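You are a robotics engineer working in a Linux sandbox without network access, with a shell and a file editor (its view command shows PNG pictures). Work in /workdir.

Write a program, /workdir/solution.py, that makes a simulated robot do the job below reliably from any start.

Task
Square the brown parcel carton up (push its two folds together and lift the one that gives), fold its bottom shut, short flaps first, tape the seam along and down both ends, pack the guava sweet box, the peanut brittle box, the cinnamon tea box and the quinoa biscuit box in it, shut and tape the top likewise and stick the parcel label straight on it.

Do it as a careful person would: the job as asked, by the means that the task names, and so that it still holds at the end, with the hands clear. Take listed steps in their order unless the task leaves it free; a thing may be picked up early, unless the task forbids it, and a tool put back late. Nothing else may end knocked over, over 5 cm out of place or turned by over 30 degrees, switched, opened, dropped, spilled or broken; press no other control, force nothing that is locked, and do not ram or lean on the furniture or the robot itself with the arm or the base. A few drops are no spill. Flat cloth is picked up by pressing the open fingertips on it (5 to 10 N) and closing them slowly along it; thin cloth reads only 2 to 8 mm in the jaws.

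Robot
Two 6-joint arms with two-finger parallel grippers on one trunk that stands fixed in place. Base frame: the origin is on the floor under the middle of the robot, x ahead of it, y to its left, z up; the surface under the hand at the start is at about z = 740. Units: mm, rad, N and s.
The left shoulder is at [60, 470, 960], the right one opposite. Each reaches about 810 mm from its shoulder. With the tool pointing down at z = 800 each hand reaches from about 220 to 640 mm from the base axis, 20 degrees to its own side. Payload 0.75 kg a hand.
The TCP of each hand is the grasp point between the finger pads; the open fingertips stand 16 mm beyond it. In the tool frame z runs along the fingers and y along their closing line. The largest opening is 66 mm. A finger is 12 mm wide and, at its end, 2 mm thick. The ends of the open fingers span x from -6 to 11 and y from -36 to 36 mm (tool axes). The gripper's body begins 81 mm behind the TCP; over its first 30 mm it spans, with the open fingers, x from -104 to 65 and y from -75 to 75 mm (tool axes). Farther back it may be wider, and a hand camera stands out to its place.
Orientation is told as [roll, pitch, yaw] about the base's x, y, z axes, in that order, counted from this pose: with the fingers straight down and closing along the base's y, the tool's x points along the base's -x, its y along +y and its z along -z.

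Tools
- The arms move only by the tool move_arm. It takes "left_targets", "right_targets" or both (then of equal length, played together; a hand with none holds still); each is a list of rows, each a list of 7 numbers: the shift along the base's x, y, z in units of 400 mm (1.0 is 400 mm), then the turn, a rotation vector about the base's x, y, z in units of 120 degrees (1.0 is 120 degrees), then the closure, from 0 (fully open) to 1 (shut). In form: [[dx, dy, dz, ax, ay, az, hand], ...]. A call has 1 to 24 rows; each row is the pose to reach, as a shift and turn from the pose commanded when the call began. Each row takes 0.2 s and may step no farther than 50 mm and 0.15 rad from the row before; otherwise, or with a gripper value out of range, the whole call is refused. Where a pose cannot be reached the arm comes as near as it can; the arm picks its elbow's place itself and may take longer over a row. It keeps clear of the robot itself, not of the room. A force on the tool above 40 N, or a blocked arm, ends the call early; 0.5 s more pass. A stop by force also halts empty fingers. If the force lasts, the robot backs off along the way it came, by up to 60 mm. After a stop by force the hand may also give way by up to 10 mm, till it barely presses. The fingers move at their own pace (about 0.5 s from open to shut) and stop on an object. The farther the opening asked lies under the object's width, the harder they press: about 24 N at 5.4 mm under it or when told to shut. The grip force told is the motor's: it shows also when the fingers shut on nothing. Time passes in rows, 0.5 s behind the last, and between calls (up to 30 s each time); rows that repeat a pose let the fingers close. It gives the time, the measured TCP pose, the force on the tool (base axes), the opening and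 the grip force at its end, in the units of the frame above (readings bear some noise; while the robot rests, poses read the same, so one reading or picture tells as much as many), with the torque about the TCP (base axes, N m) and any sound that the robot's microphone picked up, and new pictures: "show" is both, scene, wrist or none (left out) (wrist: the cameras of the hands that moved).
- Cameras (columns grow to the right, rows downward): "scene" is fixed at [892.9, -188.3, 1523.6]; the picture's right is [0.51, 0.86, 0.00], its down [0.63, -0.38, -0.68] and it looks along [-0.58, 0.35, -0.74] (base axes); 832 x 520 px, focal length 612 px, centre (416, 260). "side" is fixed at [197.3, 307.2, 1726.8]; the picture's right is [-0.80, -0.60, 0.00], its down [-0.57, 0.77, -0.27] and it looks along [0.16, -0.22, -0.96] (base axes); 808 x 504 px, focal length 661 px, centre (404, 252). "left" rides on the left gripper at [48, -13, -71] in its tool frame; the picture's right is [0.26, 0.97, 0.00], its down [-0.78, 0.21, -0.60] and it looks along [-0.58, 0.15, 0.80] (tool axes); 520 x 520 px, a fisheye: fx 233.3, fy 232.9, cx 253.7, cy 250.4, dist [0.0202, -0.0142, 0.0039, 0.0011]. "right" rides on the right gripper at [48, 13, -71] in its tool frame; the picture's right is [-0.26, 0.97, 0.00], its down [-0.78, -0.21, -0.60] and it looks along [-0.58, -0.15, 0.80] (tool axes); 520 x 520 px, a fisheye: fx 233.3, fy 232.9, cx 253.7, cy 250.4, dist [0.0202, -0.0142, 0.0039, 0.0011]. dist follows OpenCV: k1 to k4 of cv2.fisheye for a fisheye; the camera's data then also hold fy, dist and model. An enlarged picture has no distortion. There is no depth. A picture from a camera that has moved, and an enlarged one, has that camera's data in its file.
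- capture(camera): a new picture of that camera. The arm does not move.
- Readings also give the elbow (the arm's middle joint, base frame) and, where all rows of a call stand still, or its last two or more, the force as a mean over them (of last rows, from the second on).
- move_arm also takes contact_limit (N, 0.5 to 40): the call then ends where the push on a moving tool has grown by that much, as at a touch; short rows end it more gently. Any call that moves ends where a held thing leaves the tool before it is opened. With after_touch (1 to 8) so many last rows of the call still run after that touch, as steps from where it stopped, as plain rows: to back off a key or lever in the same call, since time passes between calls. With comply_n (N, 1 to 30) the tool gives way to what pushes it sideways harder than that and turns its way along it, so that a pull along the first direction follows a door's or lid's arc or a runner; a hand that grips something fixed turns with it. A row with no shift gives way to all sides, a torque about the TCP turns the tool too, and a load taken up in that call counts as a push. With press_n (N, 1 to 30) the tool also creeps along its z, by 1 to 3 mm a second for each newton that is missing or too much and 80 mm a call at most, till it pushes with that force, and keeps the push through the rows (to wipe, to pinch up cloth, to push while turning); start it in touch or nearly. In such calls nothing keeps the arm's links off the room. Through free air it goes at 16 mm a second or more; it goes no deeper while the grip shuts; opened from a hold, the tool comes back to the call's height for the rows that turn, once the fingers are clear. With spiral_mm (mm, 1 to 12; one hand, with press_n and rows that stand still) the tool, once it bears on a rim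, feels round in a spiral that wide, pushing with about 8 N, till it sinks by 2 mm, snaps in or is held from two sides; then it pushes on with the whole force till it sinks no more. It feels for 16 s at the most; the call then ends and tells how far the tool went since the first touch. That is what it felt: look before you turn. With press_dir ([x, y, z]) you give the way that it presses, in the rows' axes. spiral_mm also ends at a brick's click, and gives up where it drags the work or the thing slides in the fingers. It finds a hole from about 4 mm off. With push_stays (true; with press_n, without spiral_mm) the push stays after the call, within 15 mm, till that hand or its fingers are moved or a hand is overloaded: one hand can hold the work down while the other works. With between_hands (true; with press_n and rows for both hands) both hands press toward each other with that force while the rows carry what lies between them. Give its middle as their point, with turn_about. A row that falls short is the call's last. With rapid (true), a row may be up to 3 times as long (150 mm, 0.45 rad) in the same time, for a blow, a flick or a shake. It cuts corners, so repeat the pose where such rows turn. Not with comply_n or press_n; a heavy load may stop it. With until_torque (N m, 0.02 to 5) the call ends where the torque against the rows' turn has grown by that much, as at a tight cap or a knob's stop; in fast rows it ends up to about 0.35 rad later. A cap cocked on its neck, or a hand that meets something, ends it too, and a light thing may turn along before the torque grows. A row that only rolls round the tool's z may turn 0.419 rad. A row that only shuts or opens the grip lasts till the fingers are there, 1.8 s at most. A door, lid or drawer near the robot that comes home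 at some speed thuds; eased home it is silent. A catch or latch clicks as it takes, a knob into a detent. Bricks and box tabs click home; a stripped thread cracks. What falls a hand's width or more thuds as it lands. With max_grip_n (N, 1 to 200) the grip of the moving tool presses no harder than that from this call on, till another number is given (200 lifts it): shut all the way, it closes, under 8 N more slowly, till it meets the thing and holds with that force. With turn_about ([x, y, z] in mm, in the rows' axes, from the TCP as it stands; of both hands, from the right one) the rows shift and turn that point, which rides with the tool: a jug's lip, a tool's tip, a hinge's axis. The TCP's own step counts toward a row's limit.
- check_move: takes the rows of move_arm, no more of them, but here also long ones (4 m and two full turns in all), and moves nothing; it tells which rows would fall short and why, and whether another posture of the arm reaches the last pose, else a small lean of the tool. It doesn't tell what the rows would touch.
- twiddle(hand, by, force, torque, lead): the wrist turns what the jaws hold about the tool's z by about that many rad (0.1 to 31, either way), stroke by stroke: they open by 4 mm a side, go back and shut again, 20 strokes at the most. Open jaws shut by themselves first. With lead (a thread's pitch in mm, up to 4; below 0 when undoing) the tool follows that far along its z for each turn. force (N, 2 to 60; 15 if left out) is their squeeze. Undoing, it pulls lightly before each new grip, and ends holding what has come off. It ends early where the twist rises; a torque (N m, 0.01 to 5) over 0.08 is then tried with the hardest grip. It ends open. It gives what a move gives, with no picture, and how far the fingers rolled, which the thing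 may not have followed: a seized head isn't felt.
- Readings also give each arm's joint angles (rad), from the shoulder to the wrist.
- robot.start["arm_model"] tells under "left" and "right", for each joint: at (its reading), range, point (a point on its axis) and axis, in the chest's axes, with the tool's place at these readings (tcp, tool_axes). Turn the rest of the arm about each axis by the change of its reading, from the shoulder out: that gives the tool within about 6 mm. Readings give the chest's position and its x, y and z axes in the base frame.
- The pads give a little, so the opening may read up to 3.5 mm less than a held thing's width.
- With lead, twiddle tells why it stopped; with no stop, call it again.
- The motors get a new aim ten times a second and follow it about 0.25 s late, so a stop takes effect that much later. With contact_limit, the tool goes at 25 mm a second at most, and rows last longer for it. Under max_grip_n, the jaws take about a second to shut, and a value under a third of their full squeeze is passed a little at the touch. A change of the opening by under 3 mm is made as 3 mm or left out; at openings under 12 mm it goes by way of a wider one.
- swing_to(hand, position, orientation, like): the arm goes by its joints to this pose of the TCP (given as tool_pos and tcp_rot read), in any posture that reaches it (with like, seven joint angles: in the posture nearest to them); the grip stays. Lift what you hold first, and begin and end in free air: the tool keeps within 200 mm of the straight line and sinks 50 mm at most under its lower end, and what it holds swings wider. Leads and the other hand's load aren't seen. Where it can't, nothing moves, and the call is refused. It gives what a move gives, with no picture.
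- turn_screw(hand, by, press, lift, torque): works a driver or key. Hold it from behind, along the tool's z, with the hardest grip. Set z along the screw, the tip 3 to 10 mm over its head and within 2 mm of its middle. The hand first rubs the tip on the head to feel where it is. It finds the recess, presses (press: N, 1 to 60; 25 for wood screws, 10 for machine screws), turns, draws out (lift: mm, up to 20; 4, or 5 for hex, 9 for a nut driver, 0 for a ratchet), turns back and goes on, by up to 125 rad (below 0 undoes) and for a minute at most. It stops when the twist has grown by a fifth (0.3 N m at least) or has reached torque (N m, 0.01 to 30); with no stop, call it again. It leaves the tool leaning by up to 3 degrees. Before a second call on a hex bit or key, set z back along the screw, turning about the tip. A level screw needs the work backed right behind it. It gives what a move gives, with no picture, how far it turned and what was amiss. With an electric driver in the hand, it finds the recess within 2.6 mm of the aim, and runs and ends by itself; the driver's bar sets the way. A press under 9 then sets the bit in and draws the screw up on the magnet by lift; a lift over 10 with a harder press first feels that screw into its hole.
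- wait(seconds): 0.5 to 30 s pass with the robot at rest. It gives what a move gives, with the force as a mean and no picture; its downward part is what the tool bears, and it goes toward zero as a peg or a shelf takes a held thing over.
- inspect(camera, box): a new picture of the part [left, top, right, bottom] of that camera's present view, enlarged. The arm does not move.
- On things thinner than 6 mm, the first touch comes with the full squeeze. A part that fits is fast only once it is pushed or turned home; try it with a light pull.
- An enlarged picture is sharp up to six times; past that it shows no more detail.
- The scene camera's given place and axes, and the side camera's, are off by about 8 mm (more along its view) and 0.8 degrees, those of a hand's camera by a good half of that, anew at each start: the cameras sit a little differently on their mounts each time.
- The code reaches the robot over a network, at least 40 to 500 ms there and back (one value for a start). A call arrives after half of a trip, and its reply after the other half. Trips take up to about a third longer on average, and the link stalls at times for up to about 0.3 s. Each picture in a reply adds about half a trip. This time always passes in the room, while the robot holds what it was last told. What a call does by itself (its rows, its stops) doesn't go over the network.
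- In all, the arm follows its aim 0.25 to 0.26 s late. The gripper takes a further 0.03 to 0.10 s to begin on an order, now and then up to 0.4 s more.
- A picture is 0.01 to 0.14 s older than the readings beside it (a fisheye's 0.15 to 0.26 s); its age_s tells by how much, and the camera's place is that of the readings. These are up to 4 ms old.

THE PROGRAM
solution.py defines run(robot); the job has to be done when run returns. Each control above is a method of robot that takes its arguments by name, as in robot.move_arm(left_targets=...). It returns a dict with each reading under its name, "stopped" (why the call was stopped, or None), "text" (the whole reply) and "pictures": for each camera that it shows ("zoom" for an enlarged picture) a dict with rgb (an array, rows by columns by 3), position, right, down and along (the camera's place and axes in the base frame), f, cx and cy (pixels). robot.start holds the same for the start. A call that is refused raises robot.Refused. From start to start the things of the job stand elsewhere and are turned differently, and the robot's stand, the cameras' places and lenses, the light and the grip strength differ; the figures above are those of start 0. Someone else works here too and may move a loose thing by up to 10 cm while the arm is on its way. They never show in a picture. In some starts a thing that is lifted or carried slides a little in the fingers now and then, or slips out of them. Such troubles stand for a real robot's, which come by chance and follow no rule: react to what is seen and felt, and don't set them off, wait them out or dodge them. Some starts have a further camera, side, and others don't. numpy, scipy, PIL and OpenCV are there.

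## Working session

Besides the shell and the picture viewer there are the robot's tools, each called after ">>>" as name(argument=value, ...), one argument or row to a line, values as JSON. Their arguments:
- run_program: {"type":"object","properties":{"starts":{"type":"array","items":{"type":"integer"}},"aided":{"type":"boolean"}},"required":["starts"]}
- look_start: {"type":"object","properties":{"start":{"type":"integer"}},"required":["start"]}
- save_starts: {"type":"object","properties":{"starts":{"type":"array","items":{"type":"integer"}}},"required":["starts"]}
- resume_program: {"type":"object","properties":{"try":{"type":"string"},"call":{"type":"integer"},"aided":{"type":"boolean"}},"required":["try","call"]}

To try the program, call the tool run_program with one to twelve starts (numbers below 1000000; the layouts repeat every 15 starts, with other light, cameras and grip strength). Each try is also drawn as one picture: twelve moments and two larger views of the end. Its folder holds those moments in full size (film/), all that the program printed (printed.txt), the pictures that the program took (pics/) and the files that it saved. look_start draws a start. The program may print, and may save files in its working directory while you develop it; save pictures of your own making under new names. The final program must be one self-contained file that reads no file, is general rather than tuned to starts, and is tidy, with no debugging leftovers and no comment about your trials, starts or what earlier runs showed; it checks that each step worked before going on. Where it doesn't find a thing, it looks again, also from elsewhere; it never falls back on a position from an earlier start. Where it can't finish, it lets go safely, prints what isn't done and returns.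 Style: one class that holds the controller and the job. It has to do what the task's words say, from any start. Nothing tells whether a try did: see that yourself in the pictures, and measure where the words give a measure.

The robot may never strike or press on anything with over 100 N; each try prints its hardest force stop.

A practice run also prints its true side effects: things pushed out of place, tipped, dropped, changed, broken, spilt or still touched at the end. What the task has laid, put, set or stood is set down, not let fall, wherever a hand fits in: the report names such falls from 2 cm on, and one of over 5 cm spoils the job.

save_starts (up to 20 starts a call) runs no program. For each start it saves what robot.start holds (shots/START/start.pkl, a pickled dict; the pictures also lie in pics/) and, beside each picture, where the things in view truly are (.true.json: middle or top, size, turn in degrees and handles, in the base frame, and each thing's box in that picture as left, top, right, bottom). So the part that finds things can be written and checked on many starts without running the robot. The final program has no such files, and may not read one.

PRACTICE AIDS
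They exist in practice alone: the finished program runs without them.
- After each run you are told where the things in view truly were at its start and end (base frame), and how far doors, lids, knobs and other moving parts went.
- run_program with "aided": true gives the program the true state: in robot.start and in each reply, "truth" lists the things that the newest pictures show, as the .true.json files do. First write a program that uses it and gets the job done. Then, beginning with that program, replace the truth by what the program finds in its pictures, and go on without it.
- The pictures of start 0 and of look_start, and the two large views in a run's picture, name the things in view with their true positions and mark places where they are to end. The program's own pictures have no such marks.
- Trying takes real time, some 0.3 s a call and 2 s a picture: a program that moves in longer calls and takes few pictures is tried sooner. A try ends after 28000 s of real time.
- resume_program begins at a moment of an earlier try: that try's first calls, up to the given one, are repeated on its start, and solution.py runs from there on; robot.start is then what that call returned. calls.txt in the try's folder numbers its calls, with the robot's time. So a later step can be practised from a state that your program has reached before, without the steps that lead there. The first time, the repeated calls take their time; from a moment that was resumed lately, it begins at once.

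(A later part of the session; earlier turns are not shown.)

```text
truly, at the end (base frame, mm): brown parcel carton middle [486.0, 243.0, 792.0], turned -103.0 degrees; guava sweet box middle [464.0, 305.0, 766.0], turned 73.0 degrees; brown parcel carton inside top [412.0, 260.0, 748.0], turned -103.0 degrees; peanut brittle box middle [436.0, 196.0, 765.0], turned -98.0 degrees; cinnamon tea box middle [385.0, 323.0, 767.0], turned -100.0 degrees; parcel label middle [384.0, 265.0, 845.0], turned -13.0 degrees; brown parcel carton left top flap middle [429.0, 329.0, 839.0], turned to 90.0 degrees (shut 90.0, open 0.0); brown parcel carton back top flap middle [373.0, 264.0, 843.0], turned to 90.3 degrees (shut 90.0, open 0.0); brown parcel carton front top flap middle [449.0, 251.0, 843.0], turned to 90.2 degrees (shut 90.0, open 0.0); brown parcel carton back wall middle [335.0, 272.0, 792.0], turned to 92.2 degrees (shut 90.0, open 0.0); brown parcel carton left wall middle [436.0, 366.0, 792.0], turned to 87.8 degrees (shut 90.0, open 0.0); brown parcel carton right top flap middle [393.0, 186.0, 839.0], turned to 90.0 degrees (shut 90.0, open 0.0); brown parcel carton left bottom flap middle [429.0, 329.0, 745.0], turned to 89.7 degrees (shut 90.0, open 0.0); brown parcel carton back bottom flap middle [373.0, 264.0, 742.0], turned to 90.0 degrees (shut 90.0, open 0.0); brown parcel carton right wall middle [385.0, 149.0, 792.0], turned to 87.8 degrees (shut 90.0, open 0.0); brown parcel carton front bottom flap middle [449.0, 251.0, 742.0], turned to 90.0 degrees (shut 90.0, open 0.0)
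truly, parts that move: brown parcel carton right bottom flap turns from 90 (shut) to 0 (open) degrees: -0 at the start, -0 to 144.5 on the way, 89.7 at the end; brown parcel carton left wall turns from 90 (shut) to 0 (open) degrees: 2 at the start, 2 to 135 on the way, 87.8 at the end; brown parcel carton back wall turns from 90 (shut) to 0 (open) degrees: 178 at the start, 45 to 178 on the way, 92.2 at the end; brown parcel carton back bottom flap turns from 90 (shut) to 0 (open) degrees: 0 at the start, -5.5 to 90.3 on the way, 90 at the end; brown parcel carton left top flap turns from 90 (shut) to 0 (open) degrees: 0 at the start, -0.4 to 132.6 on the way, 90 at the end; brown parcel carton front top flap turns from 90 (shut) to 0 (open) degrees: 0 at the start, -3.1 to 90.3 on the way, 90.2 at the end; brown parcel carton left bottom flap turns from 90 (shut) to 0 (open) degrees: 0 at the start, 0 to 140.9 on the way, 89.7 at the end; brown parcel carton front bottom flap turns from 90 (shut) to 0 (open) degrees: 0 at the start, 0 to 90.3 on the way, 90 at the end
 508 !! stopped in row 9 (left hand): the held thing left the tool; the commanded pose is now the measured one
 701 END stage 24 t=1596

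start 57: the program ran to its end; ended at 1604 s after 702 calls; force stops 0; side effects: none; picture: runs/085_start57/film.png
truly, at the start (base frame, mm): brown parcel carton middle [528.0, 316.0, 742.0], turned -97.0 degrees; guava sweet box middle [505.0, -161.0, 768.0], turned 104.0 degrees; brown parcel carton inside top [484.0, 322.0, 818.0], turned -97.0 degrees; peanut brittle box middle [478.0, -52.0, 766.0], turned 104.0 degrees; cinnamon tea box middle [421.0, -181.0, 769.0], turned 104.0 degrees; quinoa biscuit box middle [395.0, -72.0, 767.0], turned 104.0 degrees; parcel label middle [650.0, -76.0, 815.0], turned -75.0 degrees; brown parcel carton back bottom flap middle [421.0, 179.0, 751.0], turned to 0.0 degrees (shut 90.0, open 0.0); brown parcel carton front bottom flap middle [440.0, 327.0, 742.0], turned to 0.0 degrees (shut 90.0, open 0.0); brown parcel carton left bottom flap middle [448.0, 362.0, 748.0], turned to 0.0 degrees (shut 90.0, open 0.0); brown parcel carton back wall middle [509.0, 168.0, 751.0], turned to 178.0 degrees (shut 90.0, open 0.0); brown parcel carton left wall middle [533.0, 351.0, 748.0], turned to 2.0 degrees (shut 90.0, open 0.0); brown parcel carton back top flap middle [598.0, 156.0, 751.0], turned to 0.0 degrees (shut 90.0, open 0.0); goods board middle [450.0, -116.0, 744.0], turned 104.0 degrees; brown parcel carton front top flap middle [616.0, 305.0, 742.0], turned to 0.0 degrees (shut 90.0, open 0.0); brown parcel carton left top flap middle [617.0, 340.0, 748.0], turned to 0.0 degrees (shut 90.0, open 0.0)
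truly, at the end (base frame, mm): brown parcel carton middle [483.0, 240.0, 792.0], turned -105.0 degrees; guava sweet box middle [467.0, 304.0, 766.0], turned -104.0 degrees; peanut brittle box middle [434.0, 194.0, 765.0], turned -102.0 degrees; cinnamon tea box middle [386.0, 327.0, 767.0], turned -102.0 degrees; quinoa biscuit box middle [354.0, 210.0, 765.0], turned 73.0 degrees; parcel label middle [376.0, 265.0, 845.0], turned -15.0 degrees; brown parcel carton back top flap middle [370.0, 265.0, 843.0], turned to 90.3 degrees (shut 90.0, open 0.0); brown parcel carton left top flap middle [428.0, 328.0, 839.0], turned to 90.0 degrees (shut 90.0, open 0.0); brown parcel carton front top flap middle [446.0, 249.0, 843.0], turned to 90.2 degrees (shut 90.0, open 0.0); brown parcel carton back wall middle [333.0, 275.0, 792.0], turned to 91.5 degrees (shut 90.0, open 0.0); brown parcel carton left wall middle [436.0, 366.0, 792.0], turned to 88.5 degrees (shut 90.0, open 0.0); brown parcel carton right top flap middle [389.0, 186.0, 839.0], turned to 90.0 degrees (shut 90.0, open 0.0); brown parcel carton left bottom flap middle [428.0, 328.0, 745.0], turned to 89.7 degrees (shut 90.0, open 0.0); brown parcel carton back bottom flap middle [370.0, 265.0, 742.0], turned to 90.0 degrees (shut 90.0, open 0.0); brown parcel carton right wall middle [380.0, 149.0, 792.0], turned to 88.5 degrees (shut 90.0, open 0.0); brown parcel carton front bottom flap middle [446.0, 249.0, 742.0], turned to 90.0 degrees (shut 90.0, open 0.0)
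truly, parts that move: brown parcel carton back bottom flap turns from 90 (shut) to 0 (open) degrees: 0 at the start, -3.7 to 90.3 on the way, 90 at the end; brown parcel carton front bottom flap turns from 90 (shut) to 0 (open) degrees: 0 at the start, -0.6 to 90.3 on the way, 90 at the end; brown parcel carton left bottom flap turns from 90 (shut) to 0 (open) degrees: 0 at the start, 0 to 142.1 on the way, 89.7 at the end; brown parcel carton back wall turns from 90 (shut) to 0 (open) degrees: 178 at the start, 45 to 178 on the way, 91.5 at the end; brown parcel carton left wall turns from 90 (shut) to 0 (open) degrees: 2 at the start, 2 to 135 on the way, 88.5 at the end; brown parcel carton back top flap turns from 90 (shut) to 0 (open) degrees: 0 at the start, -1.5 to 90.3 on the way, 90.3 at the end; brown parcel carton front top flap turns from 90 (shut) to 0 (open) degrees: 0 at the start, -2.5 to 90.3 on the way, 90.2 at the end; brown parcel carton left top flap turns from 90 (shut) to 0 (open) degrees: 0 at the start, -0.4 to 132.6 on the way, 90 at the end
 702 END stage 24 t=1604

start 58: the program ran to its end; ended at 2125 s after 858 calls; force stops 0; side effects: none; picture: runs/085_start58/film.png
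truly, at the start (base frame, mm): guava sweet box middle [447.0, -311.0, 768.0], turned 88.0 degrees; brown parcel carton inside top [443.0, 248.0, 818.0], turned -115.0 degrees; peanut brittle box middle [451.0, -199.0, 766.0], turned 88.0 degrees; cinnamon tea box middle [361.0, -308.0, 769.0], turned 88.0 degrees; quinoa biscuit box middle [365.0, -196.0, 767.0], turned 88.0 degrees; parcel label middle [594.0, -101.0, 815.0], turned -84.0 degrees; brown parcel carton back bottom flap middle [339.0, 131.0, 751.0], turned to 0.0 degrees (shut 90.0, open 0.0); brown parcel carton front bottom flap middle [403.0, 266.0, 742.0], turned to 0.0 degrees (shut 90.0, open 0.0); brown parcel carton back wall middle [420.0, 93.0, 751.0], turned to 178.0 degrees (shut 90.0, open 0.0); brown parcel carton right bottom flap middle [328.0, 97.0, 744.0], turned to -0.0 degrees (shut 90.0, open 0.0); brown parcel carton left bottom flap middle [421.0, 297.0, 748.0], turned to 0.0 degrees (shut 90.0, open 0.0); brown parcel carton right wall middle [405.0, 61.0, 744.0], turned to 2.0 degrees (shut 90.0, open 0.0); brown parcel carton left wall middle [498.0, 261.0, 748.0], turned to 2.0 degrees (shut 90.0, open 0.0); brown parcel carton back top flap middle [500.0, 56.0, 751.0], turned to 0.0 degrees (shut 90.0, open 0.0); brown parcel carton front top flap middle [564.0, 191.0, 742.0], turned to 0.0 degrees (shut 90.0, open 0.0); brown parcel carton right top flap middle [482.0, 25.0, 744.0], turned to -0.0 degrees (shut 90.0, open 0.0)
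truly, at the end (base frame, mm): brown parcel carton middle [484.0, 244.0, 792.0], turned -103.0 degrees; guava sweet box middle [465.0, 313.0, 766.0], turned 73.0 degrees; peanut brittle box middle [436.0, 186.0, 765.0], turned -98.0 degrees; cinnamon tea box middle [384.0, 326.0, 767.0], turned -103.0 degrees; quinoa biscuit box middle [353.0, 217.0, 765.0], turned -110.0 degrees; parcel label middle [379.0, 267.0, 845.0], turned -14.0 degrees; brown parcel carton left top flap middle [427.0, 330.0, 839.0], turned to 90.0 degrees (shut 90.0, open 0.0); brown parcel carton back top flap middle [371.0, 265.0, 843.0], turned to 90.3 degrees (shut 90.0, open 0.0); brown parcel carton front top flap middle [447.0, 253.0, 843.0], turned to 90.2 degrees (shut 90.0, open 0.0); brown parcel carton back wall middle [333.0, 274.0, 792.0], turned to 92.1 degrees (shut 90.0, open 0.0); brown parcel carton left wall middle [435.0, 368.0, 792.0], turned to 87.9 degrees (shut 90.0, open 0.0); brown parcel carton right top flap middle [390.0, 188.0, 839.0], turned to 90.0 degrees (shut 90.0, open 0.0); brown parcel carton left bottom flap middle [427.0, 330.0, 745.0], turned to 89.7 degrees (shut 90.0, open 0.0); brown parcel carton back bottom flap middle [371.0, 265.0, 742.0], turned to 90.0 degrees (shut 90.0, open 0.0); goods board middle [406.0, -253.0, 744.0], turned 88.0 degrees; brown parcel carton right wall middle [383.0, 150.0, 792.0], turned to 87.9 degrees (shut 90.0, open 0.0)
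truly, parts that move: brown parcel carton back bottom flap turns from 90 (shut) to 0 (open) degrees: 0 at the start, -4.8 to 90.3 on the way, 90 at the end; brown parcel carton front bottom flap turns from 90 (shut) to 0 (open) degrees: 0 at the start, -0.2 to 90.3 on the way, 90 at the end; brown parcel carton back wall turns from 90 (shut) to 0 (open) degrees: 178 at the start, 45 to 178 on the way, 92.1 at the end; brown parcel carton right bottom flap turns from 90 (shut) to 0 (open) degrees: -0 at the start, -0 to 141 on the way, 89.7 at the end; brown parcel carton left bottom flap turns from 90 (shut) to 0 (open) degrees: 0 at the start, 0 to 141.4 on the way, 89.7 at the end; brown parcel carton right wall turns from 90 (shut) to 0 (open) degrees: 2 at the start, 2 to 135 on the way, 87.9 at the end; brown parcel carton left wall turns from 90 (shut) to 0 (open) degrees: 2 at the start, 2 to 135 on the way, 87.9 at the end; brown parcel carton back top flap turns from 90 (shut) to 0 (open) degrees: 0 at the start, -0.6 to 90.3 on the way, 90.3 at the end
 378 TROUBLE the peanut brittle box seems to have moved [('<lambda>', 1872), ('pack', 1667), ('carry', 1615)]
 391 TROUBLE the peanut brittle box seems to have moved [('<lambda>', 1872), ('pack', 1667), ('carry', 1615)]
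 449 !! stopped in row 4 (left hand): the held thing left the tool; the commanded pose is now the measured one
 450 TROUBLE the cinnamon tea box has slipped from the left hand [('<lambda>', 1872), ('pack', 1667), ('carry', 1623)]
 467 TROUBLE the cinnamon tea box seems to have moved [('<lambda>', 1872), ('pack', 1667), ('carry', 1615)]
 688 TROUBLE the tape gun has shifted in the hand [('tape', 1492), ('tape_right', 1544), ('see_gun', 93)]
 792 TROUBLE the label seems to have moved [('take_label', 100), ('take_label', 1724), ('confirm', 984)]
 858 END stage 24 t=2124

start 59: the program ran to its end; ended at 1640 s after 714 calls; force stops 0; side effects: none; picture: runs/085_start59/film.png
truly, at the start (base frame, mm): guava sweet box middle [429.0, -196.0, 768.0], turned 95.0 degrees; brown parcel carton inside top [383.0, 262.0, 818.0], turned -88.0 degrees; peanut brittle box middle [419.0, -84.0, 766.0], turned 95.0 degrees; cinnamon tea box middle [343.0, -204.0, 769.0], turned 95.0 degrees; quinoa biscuit box middle [333.0, -92.0, 767.0], turned 95.0 degrees; parcel label middle [597.0, -66.0, 815.0], turned -67.0 degrees; brown parcel carton left top flap middle [511.0, 302.0, 748.0], turned to 0.0 degrees (shut 90.0, open 0.0); brown parcel carton left wall middle [426.0, 299.0, 748.0], turned to 2.0 degrees (shut 90.0, open 0.0); brown parcel carton front top flap middle [516.0, 267.0, 742.0], turned to 0.0 degrees (shut 90.0, open 0.0); brown parcel carton left bottom flap middle [341.0, 295.0, 748.0], turned to 0.0 degrees (shut 90.0, open 0.0); brown parcel carton front bottom flap middle [339.0, 260.0, 742.0], turned to 0.0 degrees (shut 90.0, open 0.0); brown parcel carton back wall middle [433.0, 114.0, 751.0], turned to 178.0 degrees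 (shut 90.0, open 0.0); brown parcel carton back top flap middle [522.0, 117.0, 751.0], turned to 0.0 degrees (shut 90.0, open 0.0); red tape gun middle [473.0, 572.0, 769.0], turned 4.0 degrees; brown parcel carton back bottom flap middle [345.0, 110.0, 751.0], turned to 0.0 degrees (shut 90.0, open 0.0); goods board middle [381.0, -144.0, 744.0], turned 95.0 degrees
truly, at the end (base frame, mm): brown parcel carton middle [487.0, 242.0, 792.0], turned -102.0 degrees; guava sweet box middle [468.0, 303.0, 766.0], turned -103.0 degrees; brown parcel carton inside top [412.0, 259.0, 748.0], turned -102.0 degrees; peanut brittle box middle [439.0, 196.0, 765.0], turned 80.0 degrees; cinnamon tea box middle [387.0, 326.0, 767.0], turned -101.0 degrees; quinoa biscuit box middle [357.0, 209.0, 765.0], turned 76.0 degrees; parcel label middle [382.0, 265.0, 845.0], turned -13.0 degrees; brown parcel carton left top flap middle [428.0, 329.0, 839.0], turned to 90.0 degrees (shut 90.0, open 0.0); brown parcel carton back top flap middle [374.0, 264.0, 843.0], turned to 90.3 degrees (shut 90.0, open 0.0); brown parcel carton front top flap middle [450.0, 250.0, 843.0], turned to 90.2 degrees (shut 90.0, open 0.0); brown parcel carton back wall middle [336.0, 272.0, 792.0], turned to 91.3 degrees (shut 90.0, open 0.0); brown parcel carton left wall middle [436.0, 366.0, 792.0], turned to 88.7 degrees (shut 90.0, open 0.0); brown parcel carton right top flap middle [395.0, 185.0, 839.0], turned to 90.0 degrees (shut 90.0, open 0.0); brown parcel carton left bottom flap middle [428.0, 329.0, 745.0], turned to 89.7 degrees (shut 90.0, open 0.0); brown parcel carton back bottom flap middle [374.0, 264.0, 742.0], turned to 90.0 degrees (shut 90.0, open 0.0); brown parcel carton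 right wall middle [388.0, 148.0, 792.0], turned to 88.7 degrees (shut 90.0, open 0.0)
truly, parts that move: brown parcel carton left top flap turns from 90 (shut) to 0 (open) degrees: 0 at the start, -0.8 to 132.5 on the way, 90 at the end; brown parcel carton left wall turns from 90 (shut) to 0 (open) degrees: 2 at the start, 2 to 135 on the way, 88.7 at the end; brown parcel carton front top flap turns from 90 (shut) to 0 (open) degrees: 0 at the start, -3.4 to 90.3 on the way, 90.2 at the end; brown parcel carton left bottom flap turns from 90 (shut) to 0 (open) degrees: 0 at the start, 0 to 140.7 on the way, 89.7 at the end; brown parcel carton front bottom flap turns from 90 (shut) to 0 (open) degrees: 0 at the start, 0 to 90.3 on the way, 90 at the end; brown parcel carton back wall turns from 90 (shut) to 0 (open) degrees: 178 at the start, 45 to 178 on the way, 91.3 at the end; brown parcel carton back top flap turns from 90 (shut) to 0 (open) degrees: 0 at the start, -1.1 to 90.3 on the way, 90.3 at the end; brown parcel carton back bottom flap turns from 90 (shut) to 0 (open) degrees: 0 at the start, -2.8 to 90.3 on the way, 90 at the end
 405 !! stopped in row 4 (right hand): the held thing left the tool; the commanded pose is now the measured one
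 406 TROUBLE the cinnamon tea box has slipped from the right hand [('<lambda>', 1872), ('pack', 1664), ('hand_over', 1687)]
 714 END stage 24 t=1640

start 60: the program ran to its end; ended at 1648 s after 723 calls; force stops 0; side effects: none; picture: runs/085_start60/film.png
truly, at the start (base frame, mm): brown parcel carton middle [411.0, 283.0, 742.0], turned -56.0 degrees; guava sweet box middle [348.0, -59.0, 768.0], turned -92.0 degrees; brown parcel carton inside top [374.0, 258.0, 818.0], turned -56.0 degrees; peanut brittle box middle [344.0, -171.0, 766.0], turned -92.0 degrees; cinnamon tea box middle [434.0, -62.0, 769.0], turned -92.0 degrees; quinoa biscuit box middle [430.0, -174.0, 767.0], turned -92.0 degrees; parcel label middle [548.0, -21.0, 815.0], turned -96.0 degrees; goods board middle [389.0, -116.0, 744.0], turned -92.0 degrees; brown parcel carton left bottom flap middle [321.0, 265.0, 748.0], turned to 0.0 degrees (shut 90.0, open 0.0); brown parcel carton front bottom flap middle [337.0, 233.0, 742.0], turned to 0.0 degrees (shut 90.0, open 0.0); brown parcel carton left wall middle [391.0, 312.0, 748.0], turned to 2.0 degrees (shut 90.0, open 0.0); brown parcel carton back bottom flap middle [420.0, 109.0, 751.0], turned to 0.0 degrees (shut 90.0, open 0.0); brown parcel carton back wall middle [494.0, 158.0, 751.0], turned to 178.0 degrees (shut 90.0, open 0.0); brown parcel carton left top flap middle [462.0, 359.0, 748.0], turned to 0.0 degrees (shut 90.0, open 0.0); brown parcel carton front top flap middle [485.0, 332.0, 742.0], turned to 0.0 degrees (shut 90.0, open 0.0); brown parcel carton back top flap middle [568.0, 207.0, 751.0], turned to 0.0 degrees (shut 90.0, open 0.0)
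truly, at the end (base frame, mm): brown parcel carton middle [487.0, 245.0, 792.0], turned -102.0 degrees; guava sweet box middle [465.0, 313.0, 766.0], turned 78.0 degrees; brown parcel carton inside top [412.0, 262.0, 748.0], turned -102.0 degrees; peanut brittle box middle [438.0, 196.0, 765.0], turned 82.0 degrees; quinoa biscuit box middle [356.0, 213.0, 765.0], turned 76.0 degrees; parcel label middle [385.0, 268.0, 845.0], turned -13.0 degrees; brown parcel carton back top flap middle [374.0, 268.0, 843.0], turned to 90.3 degrees (shut 90.0, open 0.0); brown parcel carton left top flap middle [428.0, 333.0, 839.0], turned to 90.0 degrees (shut 90.0, open 0.0); brown parcel carton front top flap middle [450.0, 254.0, 843.0], turned to 90.2 degrees (shut 90.0, open 0.0); brown parcel carton back wall middle [336.0, 276.0, 792.0], turned to 90.9 degrees (shut 90.0, open 0.0); brown parcel carton left wall middle [436.0, 370.0, 792.0], turned to 89.1 degrees (shut 90.0, open 0.0); brown parcel carton right top flap middle [396.0, 189.0, 839.0], turned to 90.0 degrees (shut 90.0, open 0.0); brown parcel carton left bottom flap middle [428.0, 333.0, 745.0], turned to 89.7 degrees (shut 90.0, open 0.0); brown parcel carton back bottom flap middle [374.0, 268.0, 742.0], turned to 90.0 degrees (shut 90.0, open 0.0); brown parcel carton right wall middle [388.0, 152.0, 792.0], turned to 89.1 degrees (shut 90.0, open 0.0); brown parcel carton front bottom flap middle [450.0, 254.0, 742.0], turned to 90.0 degrees (shut 90.0, open 0.0)
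truly, parts that move: brown parcel carton left bottom flap turns from 90 (shut) to 0 (open) degrees: 0 at the start, 0 to 142.8 on the way, 89.7 at the end; brown parcel carton front bottom flap turns from 90 (shut) to 0 (open) degrees: 0 at the start, 0 to 90.3 on the way, 90 at the end; brown parcel carton left wall turns from 90 (shut) to 0 (open) degrees: 2 at the start, 2 to 135 on the way, 89.1 at the end; brown parcel carton back bottom flap turns from 90 (shut) to 0 (open) degrees: 0 at the start, -4.6 to 90.3 on the way, 90 at the end; brown parcel carton back wall turns from 90 (shut) to 0 (open) degrees: 178 at the start, 45 to 178 on the way, 90.9 at the end; brown parcel carton left top flap turns from 90 (shut) to 0 (open) degrees: 0 at the start, -0.6 to 132.6 on the way, 90 at the end; brown parcel carton front top flap turns from 90 (shut) to 0 (open) degrees: 0 at the start, -4.1 to 90.3 on the way, 90.2 at the end; brown parcel carton back top flap turns from 90 (shut) to 0 (open) degrees: 0 at the start, -1.5 to 90.3 on the way, 90.3 at the end
 530 !! stopped in row 9 (left hand): the held thing left the tool; the commanded pose is now the measured one
 723 END stage 24 t=1648

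start 61: the program ran to its end; ended at 1713 s after 757 calls; force stops 0; side effects: none; picture: runs/085_start61/film.png
truly, at the start (base frame, mm): brown parcel carton middle [450.0, 357.0, 742.0], turned -91.0 degrees; guava sweet box middle [366.0, 4.0, 768.0], turned -104.0 degrees; brown parcel carton inside top [406.0, 357.0, 818.0], turned -91.0 degrees; peanut brittle box middle [340.0, -105.0, 766.0], turned -104.0 degrees; cinnamon tea box middle [450.0, -17.0, 769.0], turned -104.0 degrees; quinoa biscuit box middle [424.0, -126.0, 767.0], turned -104.0 degrees; parcel label middle [562.0, 5.0, 815.0], turned -102.0 degrees; goods board middle [395.0, -61.0, 744.0], turned -104.0 degrees; brown parcel carton front bottom flap middle [362.0, 358.0, 742.0], turned to 0.0 degrees (shut 90.0, open 0.0); brown parcel carton left bottom flap middle [366.0, 393.0, 748.0], turned to 0.0 degrees (shut 90.0, open 0.0); brown parcel carton right bottom flap middle [363.0, 173.0, 744.0], turned to -0.0 degrees (shut 90.0, open 0.0); brown parcel carton back bottom flap middle [360.0, 208.0, 751.0], turned to 0.0 degrees (shut 90.0, open 0.0); label feeder middle [588.0, 0.0, 777.0], turned -102.0 degrees; brown parcel carton right wall middle [448.0, 171.0, 744.0], turned to 2.0 degrees (shut 90.0, open 0.0); brown parcel carton left wall middle [451.0, 392.0, 748.0], turned to 2.0 degrees (shut 90.0, open 0.0); brown parcel carton back wall middle [449.0, 207.0, 751.0], turned to 178.0 degrees (shut 90.0, open 0.0)
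truly, at the end (base frame, mm): brown parcel carton middle [491.0, 247.0, 792.0], turned -101.0 degrees; guava sweet box middle [471.0, 314.0, 766.0], turned -100.0 degrees; brown parcel carton inside top [416.0, 262.0, 748.0], turned -101.0 degrees; peanut brittle box middle [445.0, 199.0, 765.0], turned 83.0 degrees; cinnamon tea box middle [388.0, 332.0, 767.0], turned -100.0 degrees; quinoa biscuit box middle [361.0, 215.0, 765.0], turned 75.0 degrees; parcel label middle [386.0, 265.0, 845.0], turned -11.0 degrees; brown parcel carton left top flap middle [430.0, 332.0, 839.0], turned to 90.0 degrees (shut 90.0, open 0.0); brown parcel carton back top flap middle [377.0, 266.0, 843.0], turned to 90.3 degrees (shut 90.0, open 0.0); brown parcel carton front top flap middle [453.0, 254.0, 843.0], turned to 90.2 degrees (shut 90.0, open 0.0); brown parcel carton back wall middle [339.0, 273.0, 792.0], turned to 91.3 degrees (shut 90.0, open 0.0); brown parcel carton left wall middle [436.0, 370.0, 792.0], turned to 88.7 degrees (shut 90.0, open 0.0); brown parcel carton right top flap middle [401.0, 188.0, 839.0], turned to 90.0 degrees (shut 90.0, open 0.0); brown parcel carton left bottom flap middle [430.0, 332.0, 745.0], turned to 89.7 degrees (shut 90.0, open 0.0); brown parcel carton back bottom flap middle [377.0, 266.0, 742.0], turned to 90.0 degrees (shut 90.0, open 0.0); brown parcel carton right wall middle [394.0, 150.0, 792.0], turned to 88.7 degrees (shut 90.0, open 0.0)
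truly, parts that move: brown parcel carton front bottom flap turns from 90 (shut) to 0 (open) degrees: 0 at the start, -1.3 to 90.3 on the way, 90 at the end; brown parcel carton left bottom flap turns from 90 (shut) to 0 (open) degrees: 0 at the start, 0 to 141.9 on the way, 89.7 at the end; brown parcel carton right bottom flap turns from 90 (shut) to 0 (open) degrees: -0 at the start, -0.1 to 142.5 on the way, 89.7 at the end; brown parcel carton back bottom flap turns from 90 (shut) to 0 (open) degrees: 0 at the start, -4.3 to 90.3 on the way, 90 at the end; brown parcel carton right wall turns from 90 (shut) to 0 (open) degrees: 2 at the start, 2 to 135 on the way, 88.7 at the end; brown parcel carton left wall turns from 90 (shut) to 0 (open) degrees: 2 at the start, 2 to 135 on the way, 88.7 at the end; brown parcel carton back wall turns from 90 (shut) to 0 (open) degrees: 178 at the start, 45 to 178 on the way, 91.3 at the end; brown parcel carton back top flap turns from 90 (shut) to 0 (open) degrees: 0 at the start, -1 to 90.3 on the way, 90.3 at the end
 389 !! stopped in row 4 (left hand): the held thing left the tool; the commanded pose is now the measured one
 390 TROUBLE the peanut brittle box has slipped from the left hand [('<lambda>', 1872), ('pack', 1667), ('carry', 1624)]
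 490 TROUBLE the quinoa biscuit box seems to have moved [('<lambda>', 1872), ('pack', 1667), ('carry', 1615)]
 565 !! stopped in row 9 (left hand): the held thing left the tool; the commanded pose is now the measured one
 757 END stage 24 t=1713

start 62: the program ran to its end; ended at 1934 s after 782 calls; force stops 0; side effects: none; picture: runs/085_start62/film.png
truly, at the start (base frame, mm): brown parcel carton middle [387.0, 307.0, 742.0], turned -94.0 degrees; guava sweet box middle [353.0, -47.0, 768.0], turned -91.0 degrees; brown parcel carton inside top [342.0, 310.0, 818.0], turned -94.0 degrees; peanut brittle box middle [352.0, -159.0, 766.0], turned -91.0 degrees; cinnamon tea box middle [439.0, -47.0, 769.0], turned -91.0 degrees; quinoa biscuit box middle [438.0, -159.0, 767.0], turned -91.0 degrees; parcel label middle [536.0, -27.0, 815.0], turned -91.0 degrees; brown parcel carton left bottom flap middle [304.0, 348.0, 748.0], turned to 0.0 degrees (shut 90.0, open 0.0); brown parcel carton left wall middle [389.0, 342.0, 748.0], turned to 2.0 degrees (shut 90.0, open 0.0); brown parcel carton front bottom flap middle [298.0, 313.0, 742.0], turned to 0.0 degrees (shut 90.0, open 0.0); brown parcel carton left top flap middle [474.0, 337.0, 748.0], turned to 0.0 degrees (shut 90.0, open 0.0); brown parcel carton front top flap middle [475.0, 302.0, 742.0], turned to 0.0 degrees (shut 90.0, open 0.0); brown parcel carton back bottom flap middle [289.0, 163.0, 751.0], turned to 0.0 degrees (shut 90.0, open 0.0); brown parcel carton back wall middle [378.0, 158.0, 751.0], turned to 178.0 degrees (shut 90.0, open 0.0); goods board middle [395.0, -103.0, 744.0], turned -91.0 degrees; brown parcel carton right bottom flap middle [291.0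, 128.0, 744.0], turned to -0.0 degrees (shut 90.0, open 0.0)
truly, at the end (base frame, mm): brown parcel carton middle [491.0, 245.0, 792.0], turned -101.0 degrees; guava sweet box middle [467.0, 311.0, 766.0], turned 77.0 degrees; brown parcel carton inside top [415.0, 259.0, 748.0], turned -101.0 degrees; peanut brittle box middle [445.0, 194.0, 765.0], turned 86.0 degrees; cinnamon tea box middle [387.0, 327.0, 767.0], turned -97.0 degrees; quinoa biscuit box middle [360.0, 210.0, 765.0], turned -104.0 degrees; parcel label middle [385.0, 266.0, 845.0], turned -11.0 degrees; brown parcel carton left top flap middle [429.0, 331.0, 839.0], turned to 90.0 degrees (shut 90.0, open 0.0); brown parcel carton back top flap middle [377.0, 266.0, 843.0], turned to 90.3 degrees (shut 90.0, open 0.0); brown parcel carton front top flap middle [453.0, 252.0, 843.0], turned to 90.2 degrees (shut 90.0, open 0.0); brown parcel carton back wall middle [340.0, 273.0, 792.0], turned to 90.1 degrees (shut 90.0, open 0.0); brown parcel carton left wall middle [436.0, 369.0, 792.0], turned to 89.9 degrees (shut 90.0, open 0.0); brown parcel carton right top flap middle [402.0, 187.0, 839.0], turned to 90.0 degrees (shut 90.0, open 0.0); brown parcel carton left bottom flap middle [429.0, 331.0, 745.0], turned to 89.7 degrees (shut 90.0, open 0.0); brown parcel carton back bottom flap middle [377.0, 266.0, 742.0], turned to 90.0 degrees (shut 90.0, open 0.0); brown parcel carton right wall middle [394.0, 149.0, 792.0], turned to 89.9 degrees (shut 90.0, open 0.0)
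truly, parts that move: brown parcel carton left bottom flap turns from 90 (shut) to 0 (open) degrees: 0 at the start, 0 to 140.8 on the way, 89.7 at the end; brown parcel carton left wall turns from 90 (shut) to 0 (open) degrees: 2 at the start, 2 to 135 on the way, 89.9 at the end; brown parcel carton front bottom flap turns from 90 (shut) to 0 (open) degrees: 0 at the start, -0.2 to 90.3 on the way, 90 at the end; brown parcel carton left top flap turns from 90 (shut) to 0 (open) degrees: 0 at the start, -0.6 to 132.6 on the way, 90 at the end; brown parcel carton front top flap turns from 90 (shut) to 0 (open) degrees: 0 at the start, -3.9 to 90.3 on the way, 90.2 at the end; brown parcel carton back bottom flap turns from 90 (shut) to 0 (open) degrees: 0 at the start, -5.1 to 90.3 on the way, 90 at the end; brown parcel carton back wall turns from 90 (shut) to 0 (open) degrees: 178 at the start, 45 to 178 on the way, 90.1 at the end; brown parcel carton right bottom flap turns from 90 (shut) to 0 (open) degrees: -0 at the start, -0 to 139.2 on the way, 89.7 at the end
 507 !! stopped in row 9 (left hand): the held thing left the tool; the commanded pose is now the measured one
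 782 END stage 24 t=1934

start 63: the program ran to its end; ended at 1812 s after 728 calls; force stops 0; side effects: none; picture: runs/085_start63/film.png
truly, at the start (base frame, mm): brown parcel carton middle [495.0, 248.0, 742.0], turned -102.0 degrees; guava sweet box middle [401.0, -147.0, 768.0], turned -88.0 degrees; brown parcel carton inside top [451.0, 257.0, 818.0], turned -102.0 degrees; peanut brittle box middle [405.0, -259.0, 766.0], turned -88.0 degrees; cinnamon tea box middle [487.0, -143.0, 769.0], turned -88.0 degrees; quinoa biscuit box middle [491.0, -255.0, 767.0], turned -88.0 degrees; parcel label middle [618.0, -75.0, 815.0], turned -117.0 degrees; brown parcel carton back bottom flap middle [376.0, 120.0, 751.0], turned to 0.0 degrees (shut 90.0, open 0.0); brown parcel carton front bottom flap middle [408.0, 267.0, 742.0], turned to 0.0 degrees (shut 90.0, open 0.0); brown parcel carton left bottom flap middle [419.0, 300.0, 748.0], turned to 0.0 degrees (shut 90.0, open 0.0); brown parcel carton right bottom flap middle [373.0, 85.0, 744.0], turned to -0.0 degrees (shut 90.0, open 0.0); brown parcel carton back wall middle [463.0, 101.0, 751.0], turned to 178.0 degrees (shut 90.0, open 0.0); brown parcel carton left wall middle [502.0, 282.0, 748.0], turned to 2.0 degrees (shut 90.0, open 0.0); goods board middle [446.0, -201.0, 744.0], turned -88.0 degrees; brown parcel carton back top flap middle [550.0, 83.0, 751.0], turned to 0.0 degrees (shut 90.0, open 0.0); brown parcel carton front top flap middle [582.0, 229.0, 742.0], turned to 0.0 degrees (shut 90.0, open 0.0)
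truly, at the end (base frame, mm): brown parcel carton middle [484.0, 247.0, 792.0], turned -104.0 degrees; guava sweet box middle [465.0, 312.0, 766.0], turned 74.0 degrees; peanut brittle box middle [435.0, 202.0, 765.0], turned -99.0 degrees; cinnamon tea box middle [384.0, 332.0, 767.0], turned 77.0 degrees; quinoa biscuit box middle [356.0, 221.0, 765.0], turned -107.0 degrees; parcel label middle [378.0, 269.0, 845.0], turned 166.0 degrees; brown parcel carton back top flap middle [371.0, 270.0, 843.0], turned to 90.3 degrees (shut 90.0, open 0.0); brown parcel carton left top flap middle [428.0, 335.0, 839.0], turned to 90.0 degrees (shut 90.0, open 0.0); brown parcel carton front top flap middle [447.0, 256.0, 843.0], turned to 90.2 degrees (shut 90.0, open 0.0); brown parcel carton back wall middle [334.0, 279.0, 792.0], turned to 91.8 degrees (shut 90.0, open 0.0); brown parcel carton left wall middle [436.0, 372.0, 792.0], turned to 88.2 degrees (shut 90.0, open 0.0); brown parcel carton right top flap middle [391.0, 192.0, 839.0], turned to 90.0 degrees (shut 90.0, open 0.0); brown parcel carton left bottom flap middle [428.0, 335.0, 745.0], turned to 89.7 degrees (shut 90.0, open 0.0); brown parcel carton back bottom flap middle [371.0, 270.0, 742.0], turned to 90.0 degrees (shut 90.0, open 0.0); brown parcel carton right wall middle [383.0, 155.0, 792.0], turned to 88.2 degrees (shut 90.0, open 0.0); brown parcel carton front bottom flap middle [447.0, 256.0, 742.0], turned to 90.0 degrees (shut 90.0, open 0.0)
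truly, parts that move: brown parcel carton back bottom flap turns from 90 (shut) to 0 (open) degrees: 0 at the start, -4.3 to 90.3 on the way, 90 at the end; brown parcel carton front bottom flap turns from 90 (shut) to 0 (open) degrees: 0 at the start, -0.2 to 90.3 on the way, 90 at the end; brown parcel carton left bottom flap turns from 90 (shut) to 0 (open) degrees: 0 at the start, 0 to 142.4 on the way, 89.7 at the end; brown parcel carton right bottom flap turns from 90 (shut) to 0 (open) degrees: -0 at the start, -0 to 143.5 on the way, 89.7 at the end; brown parcel carton back wall turns from 90 (shut) to 0 (open) degrees: 178 at the start, 45 to 178 on the way, 91.8 at the end; brown parcel carton left wall turns from 90 (shut) to 0 (open) degrees: 2 at the start, 2 to 135 on the way, 88.2 at the end; brown parcel carton back top flap turns from 90 (shut) to 0 (open) degrees: 0 at the start, -1.5 to 90.3 on the way, 90.3 at the end; brown parcel carton front top flap turns from 90 (shut) to 0 (open) degrees: 0 at the start, -6.1 to 90.3 on the way, 90.2 at the end
 728 END stage 24 t=1812

start 64: the program ran to its end; ended at 1767 s after 761 calls; force stops 0; side effects: none; picture: runs/085_start64/film.png
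truly, at the start (base frame, mm): brown parcel carton middle [486.0, 323.0, 742.0], turned -109.0 degrees; guava sweet box middle [361.0, -20.0, 768.0], turned -84.0 degrees; brown parcel carton inside top [444.0, 338.0, 818.0], turned -109.0 degrees; peanut brittle box middle [372.0, -132.0, 766.0], turned -84.0 degrees; cinnamon tea box middle [446.0, -12.0, 769.0], turned -84.0 degrees; quinoa biscuit box middle [457.0, -123.0, 767.0], turned -84.0 degrees; parcel label middle [576.0, 3.0, 815.0], turned -82.0 degrees; goods board middle [409.0, -72.0, 744.0], turned -84.0 degrees; brown parcel carton back bottom flap middle [353.0, 210.0, 751.0], turned to 0.0 degrees (shut 90.0, open 0.0); brown parcel carton front bottom flap middle [402.0, 352.0, 742.0], turned to 0.0 degrees (shut 90.0, open 0.0); brown parcel carton left bottom flap middle [417.0, 384.0, 748.0], turned to 0.0 degrees (shut 90.0, open 0.0); brown parcel carton right bottom flap middle [345.0, 176.0, 744.0], turned to -0.0 degrees (shut 90.0, open 0.0); brown parcel carton back wall middle [437.0, 181.0, 751.0], turned to 178.0 degrees (shut 90.0, open 0.0); brown parcel carton left wall middle [497.0, 356.0, 748.0], turned to 2.0 degrees (shut 90.0, open 0.0); brown parcel carton back top flap middle [521.0, 152.0, 751.0], turned to 0.0 degrees (shut 90.0, open 0.0); brown parcel carton left top flap middle [578.0, 328.0, 748.0], turned to 0.0 degrees (shut 90.0, open 0.0)
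truly, at the end (base frame, mm): brown parcel carton middle [485.0, 241.0, 792.0], turned -104.0 degrees; guava sweet box middle [464.0, 307.0, 766.0], turned 72.0 degrees; brown parcel carton inside top [410.0, 259.0, 748.0], turned -104.0 degrees; peanut brittle box middle [436.0, 194.0, 765.0], turned -99.0 degrees; cinnamon tea box middle [385.0, 330.0, 767.0], turned 79.0 degrees; quinoa biscuit box middle [355.0, 215.0, 765.0], turned 74.0 degrees; parcel label middle [379.0, 265.0, 845.0], turned -13.0 degrees; brown parcel carton back top flap middle [372.0, 265.0, 843.0], turned to 90.3 degrees (shut 90.0, open 0.0); brown parcel carton left top flap middle [428.0, 329.0, 839.0], turned to 90.0 degrees (shut 90.0, open 0.0); brown parcel carton front top flap middle [448.0, 250.0, 843.0], turned to 90.2 degrees (shut 90.0, open 0.0); brown parcel carton back wall middle [335.0, 274.0, 792.0], turned to 91.3 degrees (shut 90.0, open 0.0); brown parcel carton left wall middle [436.0, 366.0, 792.0], turned to 88.7 degrees (shut 90.0, open 0.0); brown parcel carton right top flap middle [392.0, 186.0, 839.0], turned to 90.0 degrees (shut 90.0, open 0.0); brown parcel carton left bottom flap middle [428.0, 329.0, 745.0], turned to 89.7 degrees (shut 90.0, open 0.0); brown parcel carton back bottom flap middle [372.0, 265.0, 742.0], turned to 90.0 degrees (shut 90.0, open 0.0); brown parcel carton right wall middle [383.0, 149.0, 792.0], turned to 88.7 degrees (shut 90.0, open 0.0)
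truly, parts that move: brown parcel carton back bottom flap turns from 90 (shut) to 0 (open) degrees: 0 at the start, -3.7 to 90.3 on the way, 90 at the end; brown parcel carton front bottom flap turns from 90 (shut) to 0 (open) degrees: 0 at the start, 0 to 90.3 on the way, 90 at the end; brown parcel carton left bottom flap turns from 90 (shut) to 0 (open) degrees: 0 at the start, 0 to 142 on the way, 89.7 at the end; brown parcel carton right bottom flap turns from 90 (shut) to 0 (open) degrees: -0 at the start, -0 to 140.9 on the way, 89.7 at the end; brown parcel carton back wall turns from 90 (shut) to 0 (open) degrees: 178 at the start, 45 to 178 on the way, 91.3 at the end; brown parcel carton left wall turns from 90 (shut) to 0 (open) degrees: 2 at the start, 2 to 135 on the way, 88.7 at the end; brown parcel carton back top flap turns from 90 (shut) to 0 (open) degrees: 0 at the start, -1.3 to 90.3 on the way, 90.3 at the end; brown parcel carton left top flap turns from 90 (shut) to 0 (open) degrees: 0 at the start, -0.4 to 132.5 on the way, 90 at the end
 433 TROUBLE the quinoa biscuit box seems to have moved [('<lambda>', 1872), ('pack', 1664), ('hand_over', 1687)]
 659 !! stopped in row 1 (left hand): the held thing left the tool; the commanded pose is now the measured one
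 660 TROUBLE the gun has slipped from the left hand [('tape', 1490), ('travel', 703), ('play_all', 498)]
 761 END stage 24 t=1767

start 65: the program ran to its end; ended at 1850 s after 713 calls; force stops 0; side effects: none; picture: runs/085_start65/film.png
truly, at the start (base frame, mm): brown parcel carton middle [430.0, 385.0, 742.0], turned -73.0 degrees; guava sweet box middle [405.0, -127.0, 768.0], turned 81.0 degrees; brown parcel carton inside top [388.0, 371.0, 818.0], turned -73.0 degrees; peanut brittle box middle [423.0, -16.0, 766.0], turned 81.0 degrees; cinnamon tea box middle [320.0, -113.0, 769.0], turned 81.0 degrees; quinoa biscuit box middle [338.0, -3.0, 767.0], turned 81.0 degrees; parcel label middle [544.0, 32.0, 815.0], turned -77.0 degrees; goods board middle [371.0, -65.0, 744.0], turned 81.0 degrees; brown parcel carton left bottom flap middle [339.0, 393.0, 748.0], turned to 0.0 degrees (shut 90.0, open 0.0); brown parcel carton front bottom flap middle [345.0, 358.0, 742.0], turned to 0.0 degrees (shut 90.0, open 0.0); brown parcel carton left wall middle [420.0, 418.0, 748.0], turned to 2.0 degrees (shut 90.0, open 0.0); brown parcel carton back bottom flap middle [390.0, 215.0, 751.0], turned to 0.0 degrees (shut 90.0, open 0.0); brown parcel carton left top flap middle [501.0, 443.0, 748.0], turned to 0.0 degrees (shut 90.0, open 0.0); brown parcel carton front top flap middle [515.0, 411.0, 742.0], turned to 0.0 degrees (shut 90.0, open 0.0); label feeder middle [569.0, 38.0, 777.0], turned -77.0 degrees; brown parcel carton back wall middle [475.0, 241.0, 751.0], turned to 178.0 degrees (shut 90.0, open 0.0)
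truly, at the end (base frame, mm): brown parcel carton middle [487.0, 246.0, 792.0], turned -105.0 degrees; guava sweet box middle [469.0, 310.0, 766.0], turned -110.0 degrees; brown parcel carton inside top [413.0, 266.0, 748.0], turned -105.0 degrees; peanut brittle box middle [439.0, 201.0, 765.0], turned -98.0 degrees; cinnamon tea box middle [389.0, 339.0, 767.0], turned -102.0 degrees; parcel label middle [437.0, 176.0, 845.0], turned -38.0 degrees; brown parcel carton back top flap middle [374.0, 270.0, 843.0], turned to 90.3 degrees (shut 90.0, open 0.0); brown parcel carton left top flap middle [433.0, 333.0, 839.0], turned to 89.9 degrees (shut 90.0, open 0.0); brown parcel carton front top flap middle [450.0, 256.0, 843.0], turned to 90.2 degrees (shut 90.0, open 0.0); brown parcel carton back wall middle [337.0, 280.0, 792.0], turned to 92.4 degrees (shut 90.0, open 0.0); brown parcel carton left wall middle [441.0, 371.0, 792.0], turned to 87.6 degrees (shut 90.0, open 0.0); brown parcel carton right top flap middle [392.0, 192.0, 839.0], turned to 90.0 degrees (shut 90.0, open 0.0); brown parcel carton left bottom flap middle [433.0, 333.0, 745.0], turned to 89.7 degrees (shut 90.0, open 0.0); brown parcel carton back bottom flap middle [374.0, 270.0, 742.0], turned to 90.0 degrees (shut 90.0, open 0.0); brown parcel carton right wall middle [383.0, 155.0, 792.0], turned to 87.6 degrees (shut 90.0, open 0.0); brown parcel carton front bottom flap middle [450.0, 256.0, 742.0], turned to 90.0 degrees (shut 90.0, open 0.0)
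truly, parts that move: brown parcel carton left bottom flap turns from 90 (shut) to 0 (open) degrees: 0 at the start, -1.3 to 141.6 on the way, 89.7 at the end; brown parcel carton front bottom flap turns from 90 (shut) to 0 (open) degrees: 0 at the start, -0.2 to 90.3 on the way, 90 at the end; brown parcel carton left wall turns from 90 (shut) to 0 (open) degrees: 2 at the start, 2 to 135 on the way, 87.6 at the end; brown parcel carton back bottom flap turns from 90 (shut) to 0 (open) degrees: 0 at the start, -4.3 to 90.3 on the way, 90 at the end; brown parcel carton left top flap turns from 90 (shut) to 0 (open) degrees: 0 at the start, -0.8 to 132.4 on the way, 89.9 at the end; brown parcel carton front top flap turns from 90 (shut) to 0 (open) degrees: 0 at the start, -3.8 to 90.3 on the way, 90.2 at the end; brown parcel carton back wall turns from 90 (shut) to 0 (open) degrees: 178 at the start, 45 to 178 on the way, 92.4 at the end; brown parcel carton back top flap turns from 90 (shut) to 0 (open) degrees: 0 at the start, -1.5 to 90.3 on the way, 90.3 at the end
 552 !! stopped in row 9 (left hand): the held thing left the tool; the commanded pose is now the measured one
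 698 TROUBLE the robot refuses a call (it found no way there; nothing moved) [('lay_label', 1743), ('travel', 700), ('swing', 549)]
 698 TROUBLE the robot refuses a call (it found no way there; nothing moved) [('lay_label', 1743), ('travel', 700), ('swing', 549)]
 698 TROUBLE the robot refuses a call (it found no way there; nothing moved) [('lay_label', 1743), ('travel', 700), ('swing', 549)]
 698 TROUBLE the robot refuses a call (it found no way there; nothing moved) [('lay_label', 1743), ('travel', 700), ('swing', 549)]
 698 TROUBLE the robot refuses a call (it found no way there; nothing moved) [('lay_label', 1743), ('travel', 700), ('swing', 549)]
 698 TROUBLE the robot refuses a call (it found no way there; nothing moved) [('lay_label', 1743), ('travel', 700), ('swing', 549)]
 698 TROUBLE the robot refuses a call (it found no way there; nothing moved) [('lay_label', 1743), ('travel', 700), ('swing', 549)]
 698 FAILED lay it on the top the robot refuses a call (it found no way there; nothing moved)
 700 !! stopped in row 9 (right hand): the force on the tool changed by as much as was asked; the commanded pose now lies on the row's line, as far along as the tool got
 706 END stage 22 t=1850
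```

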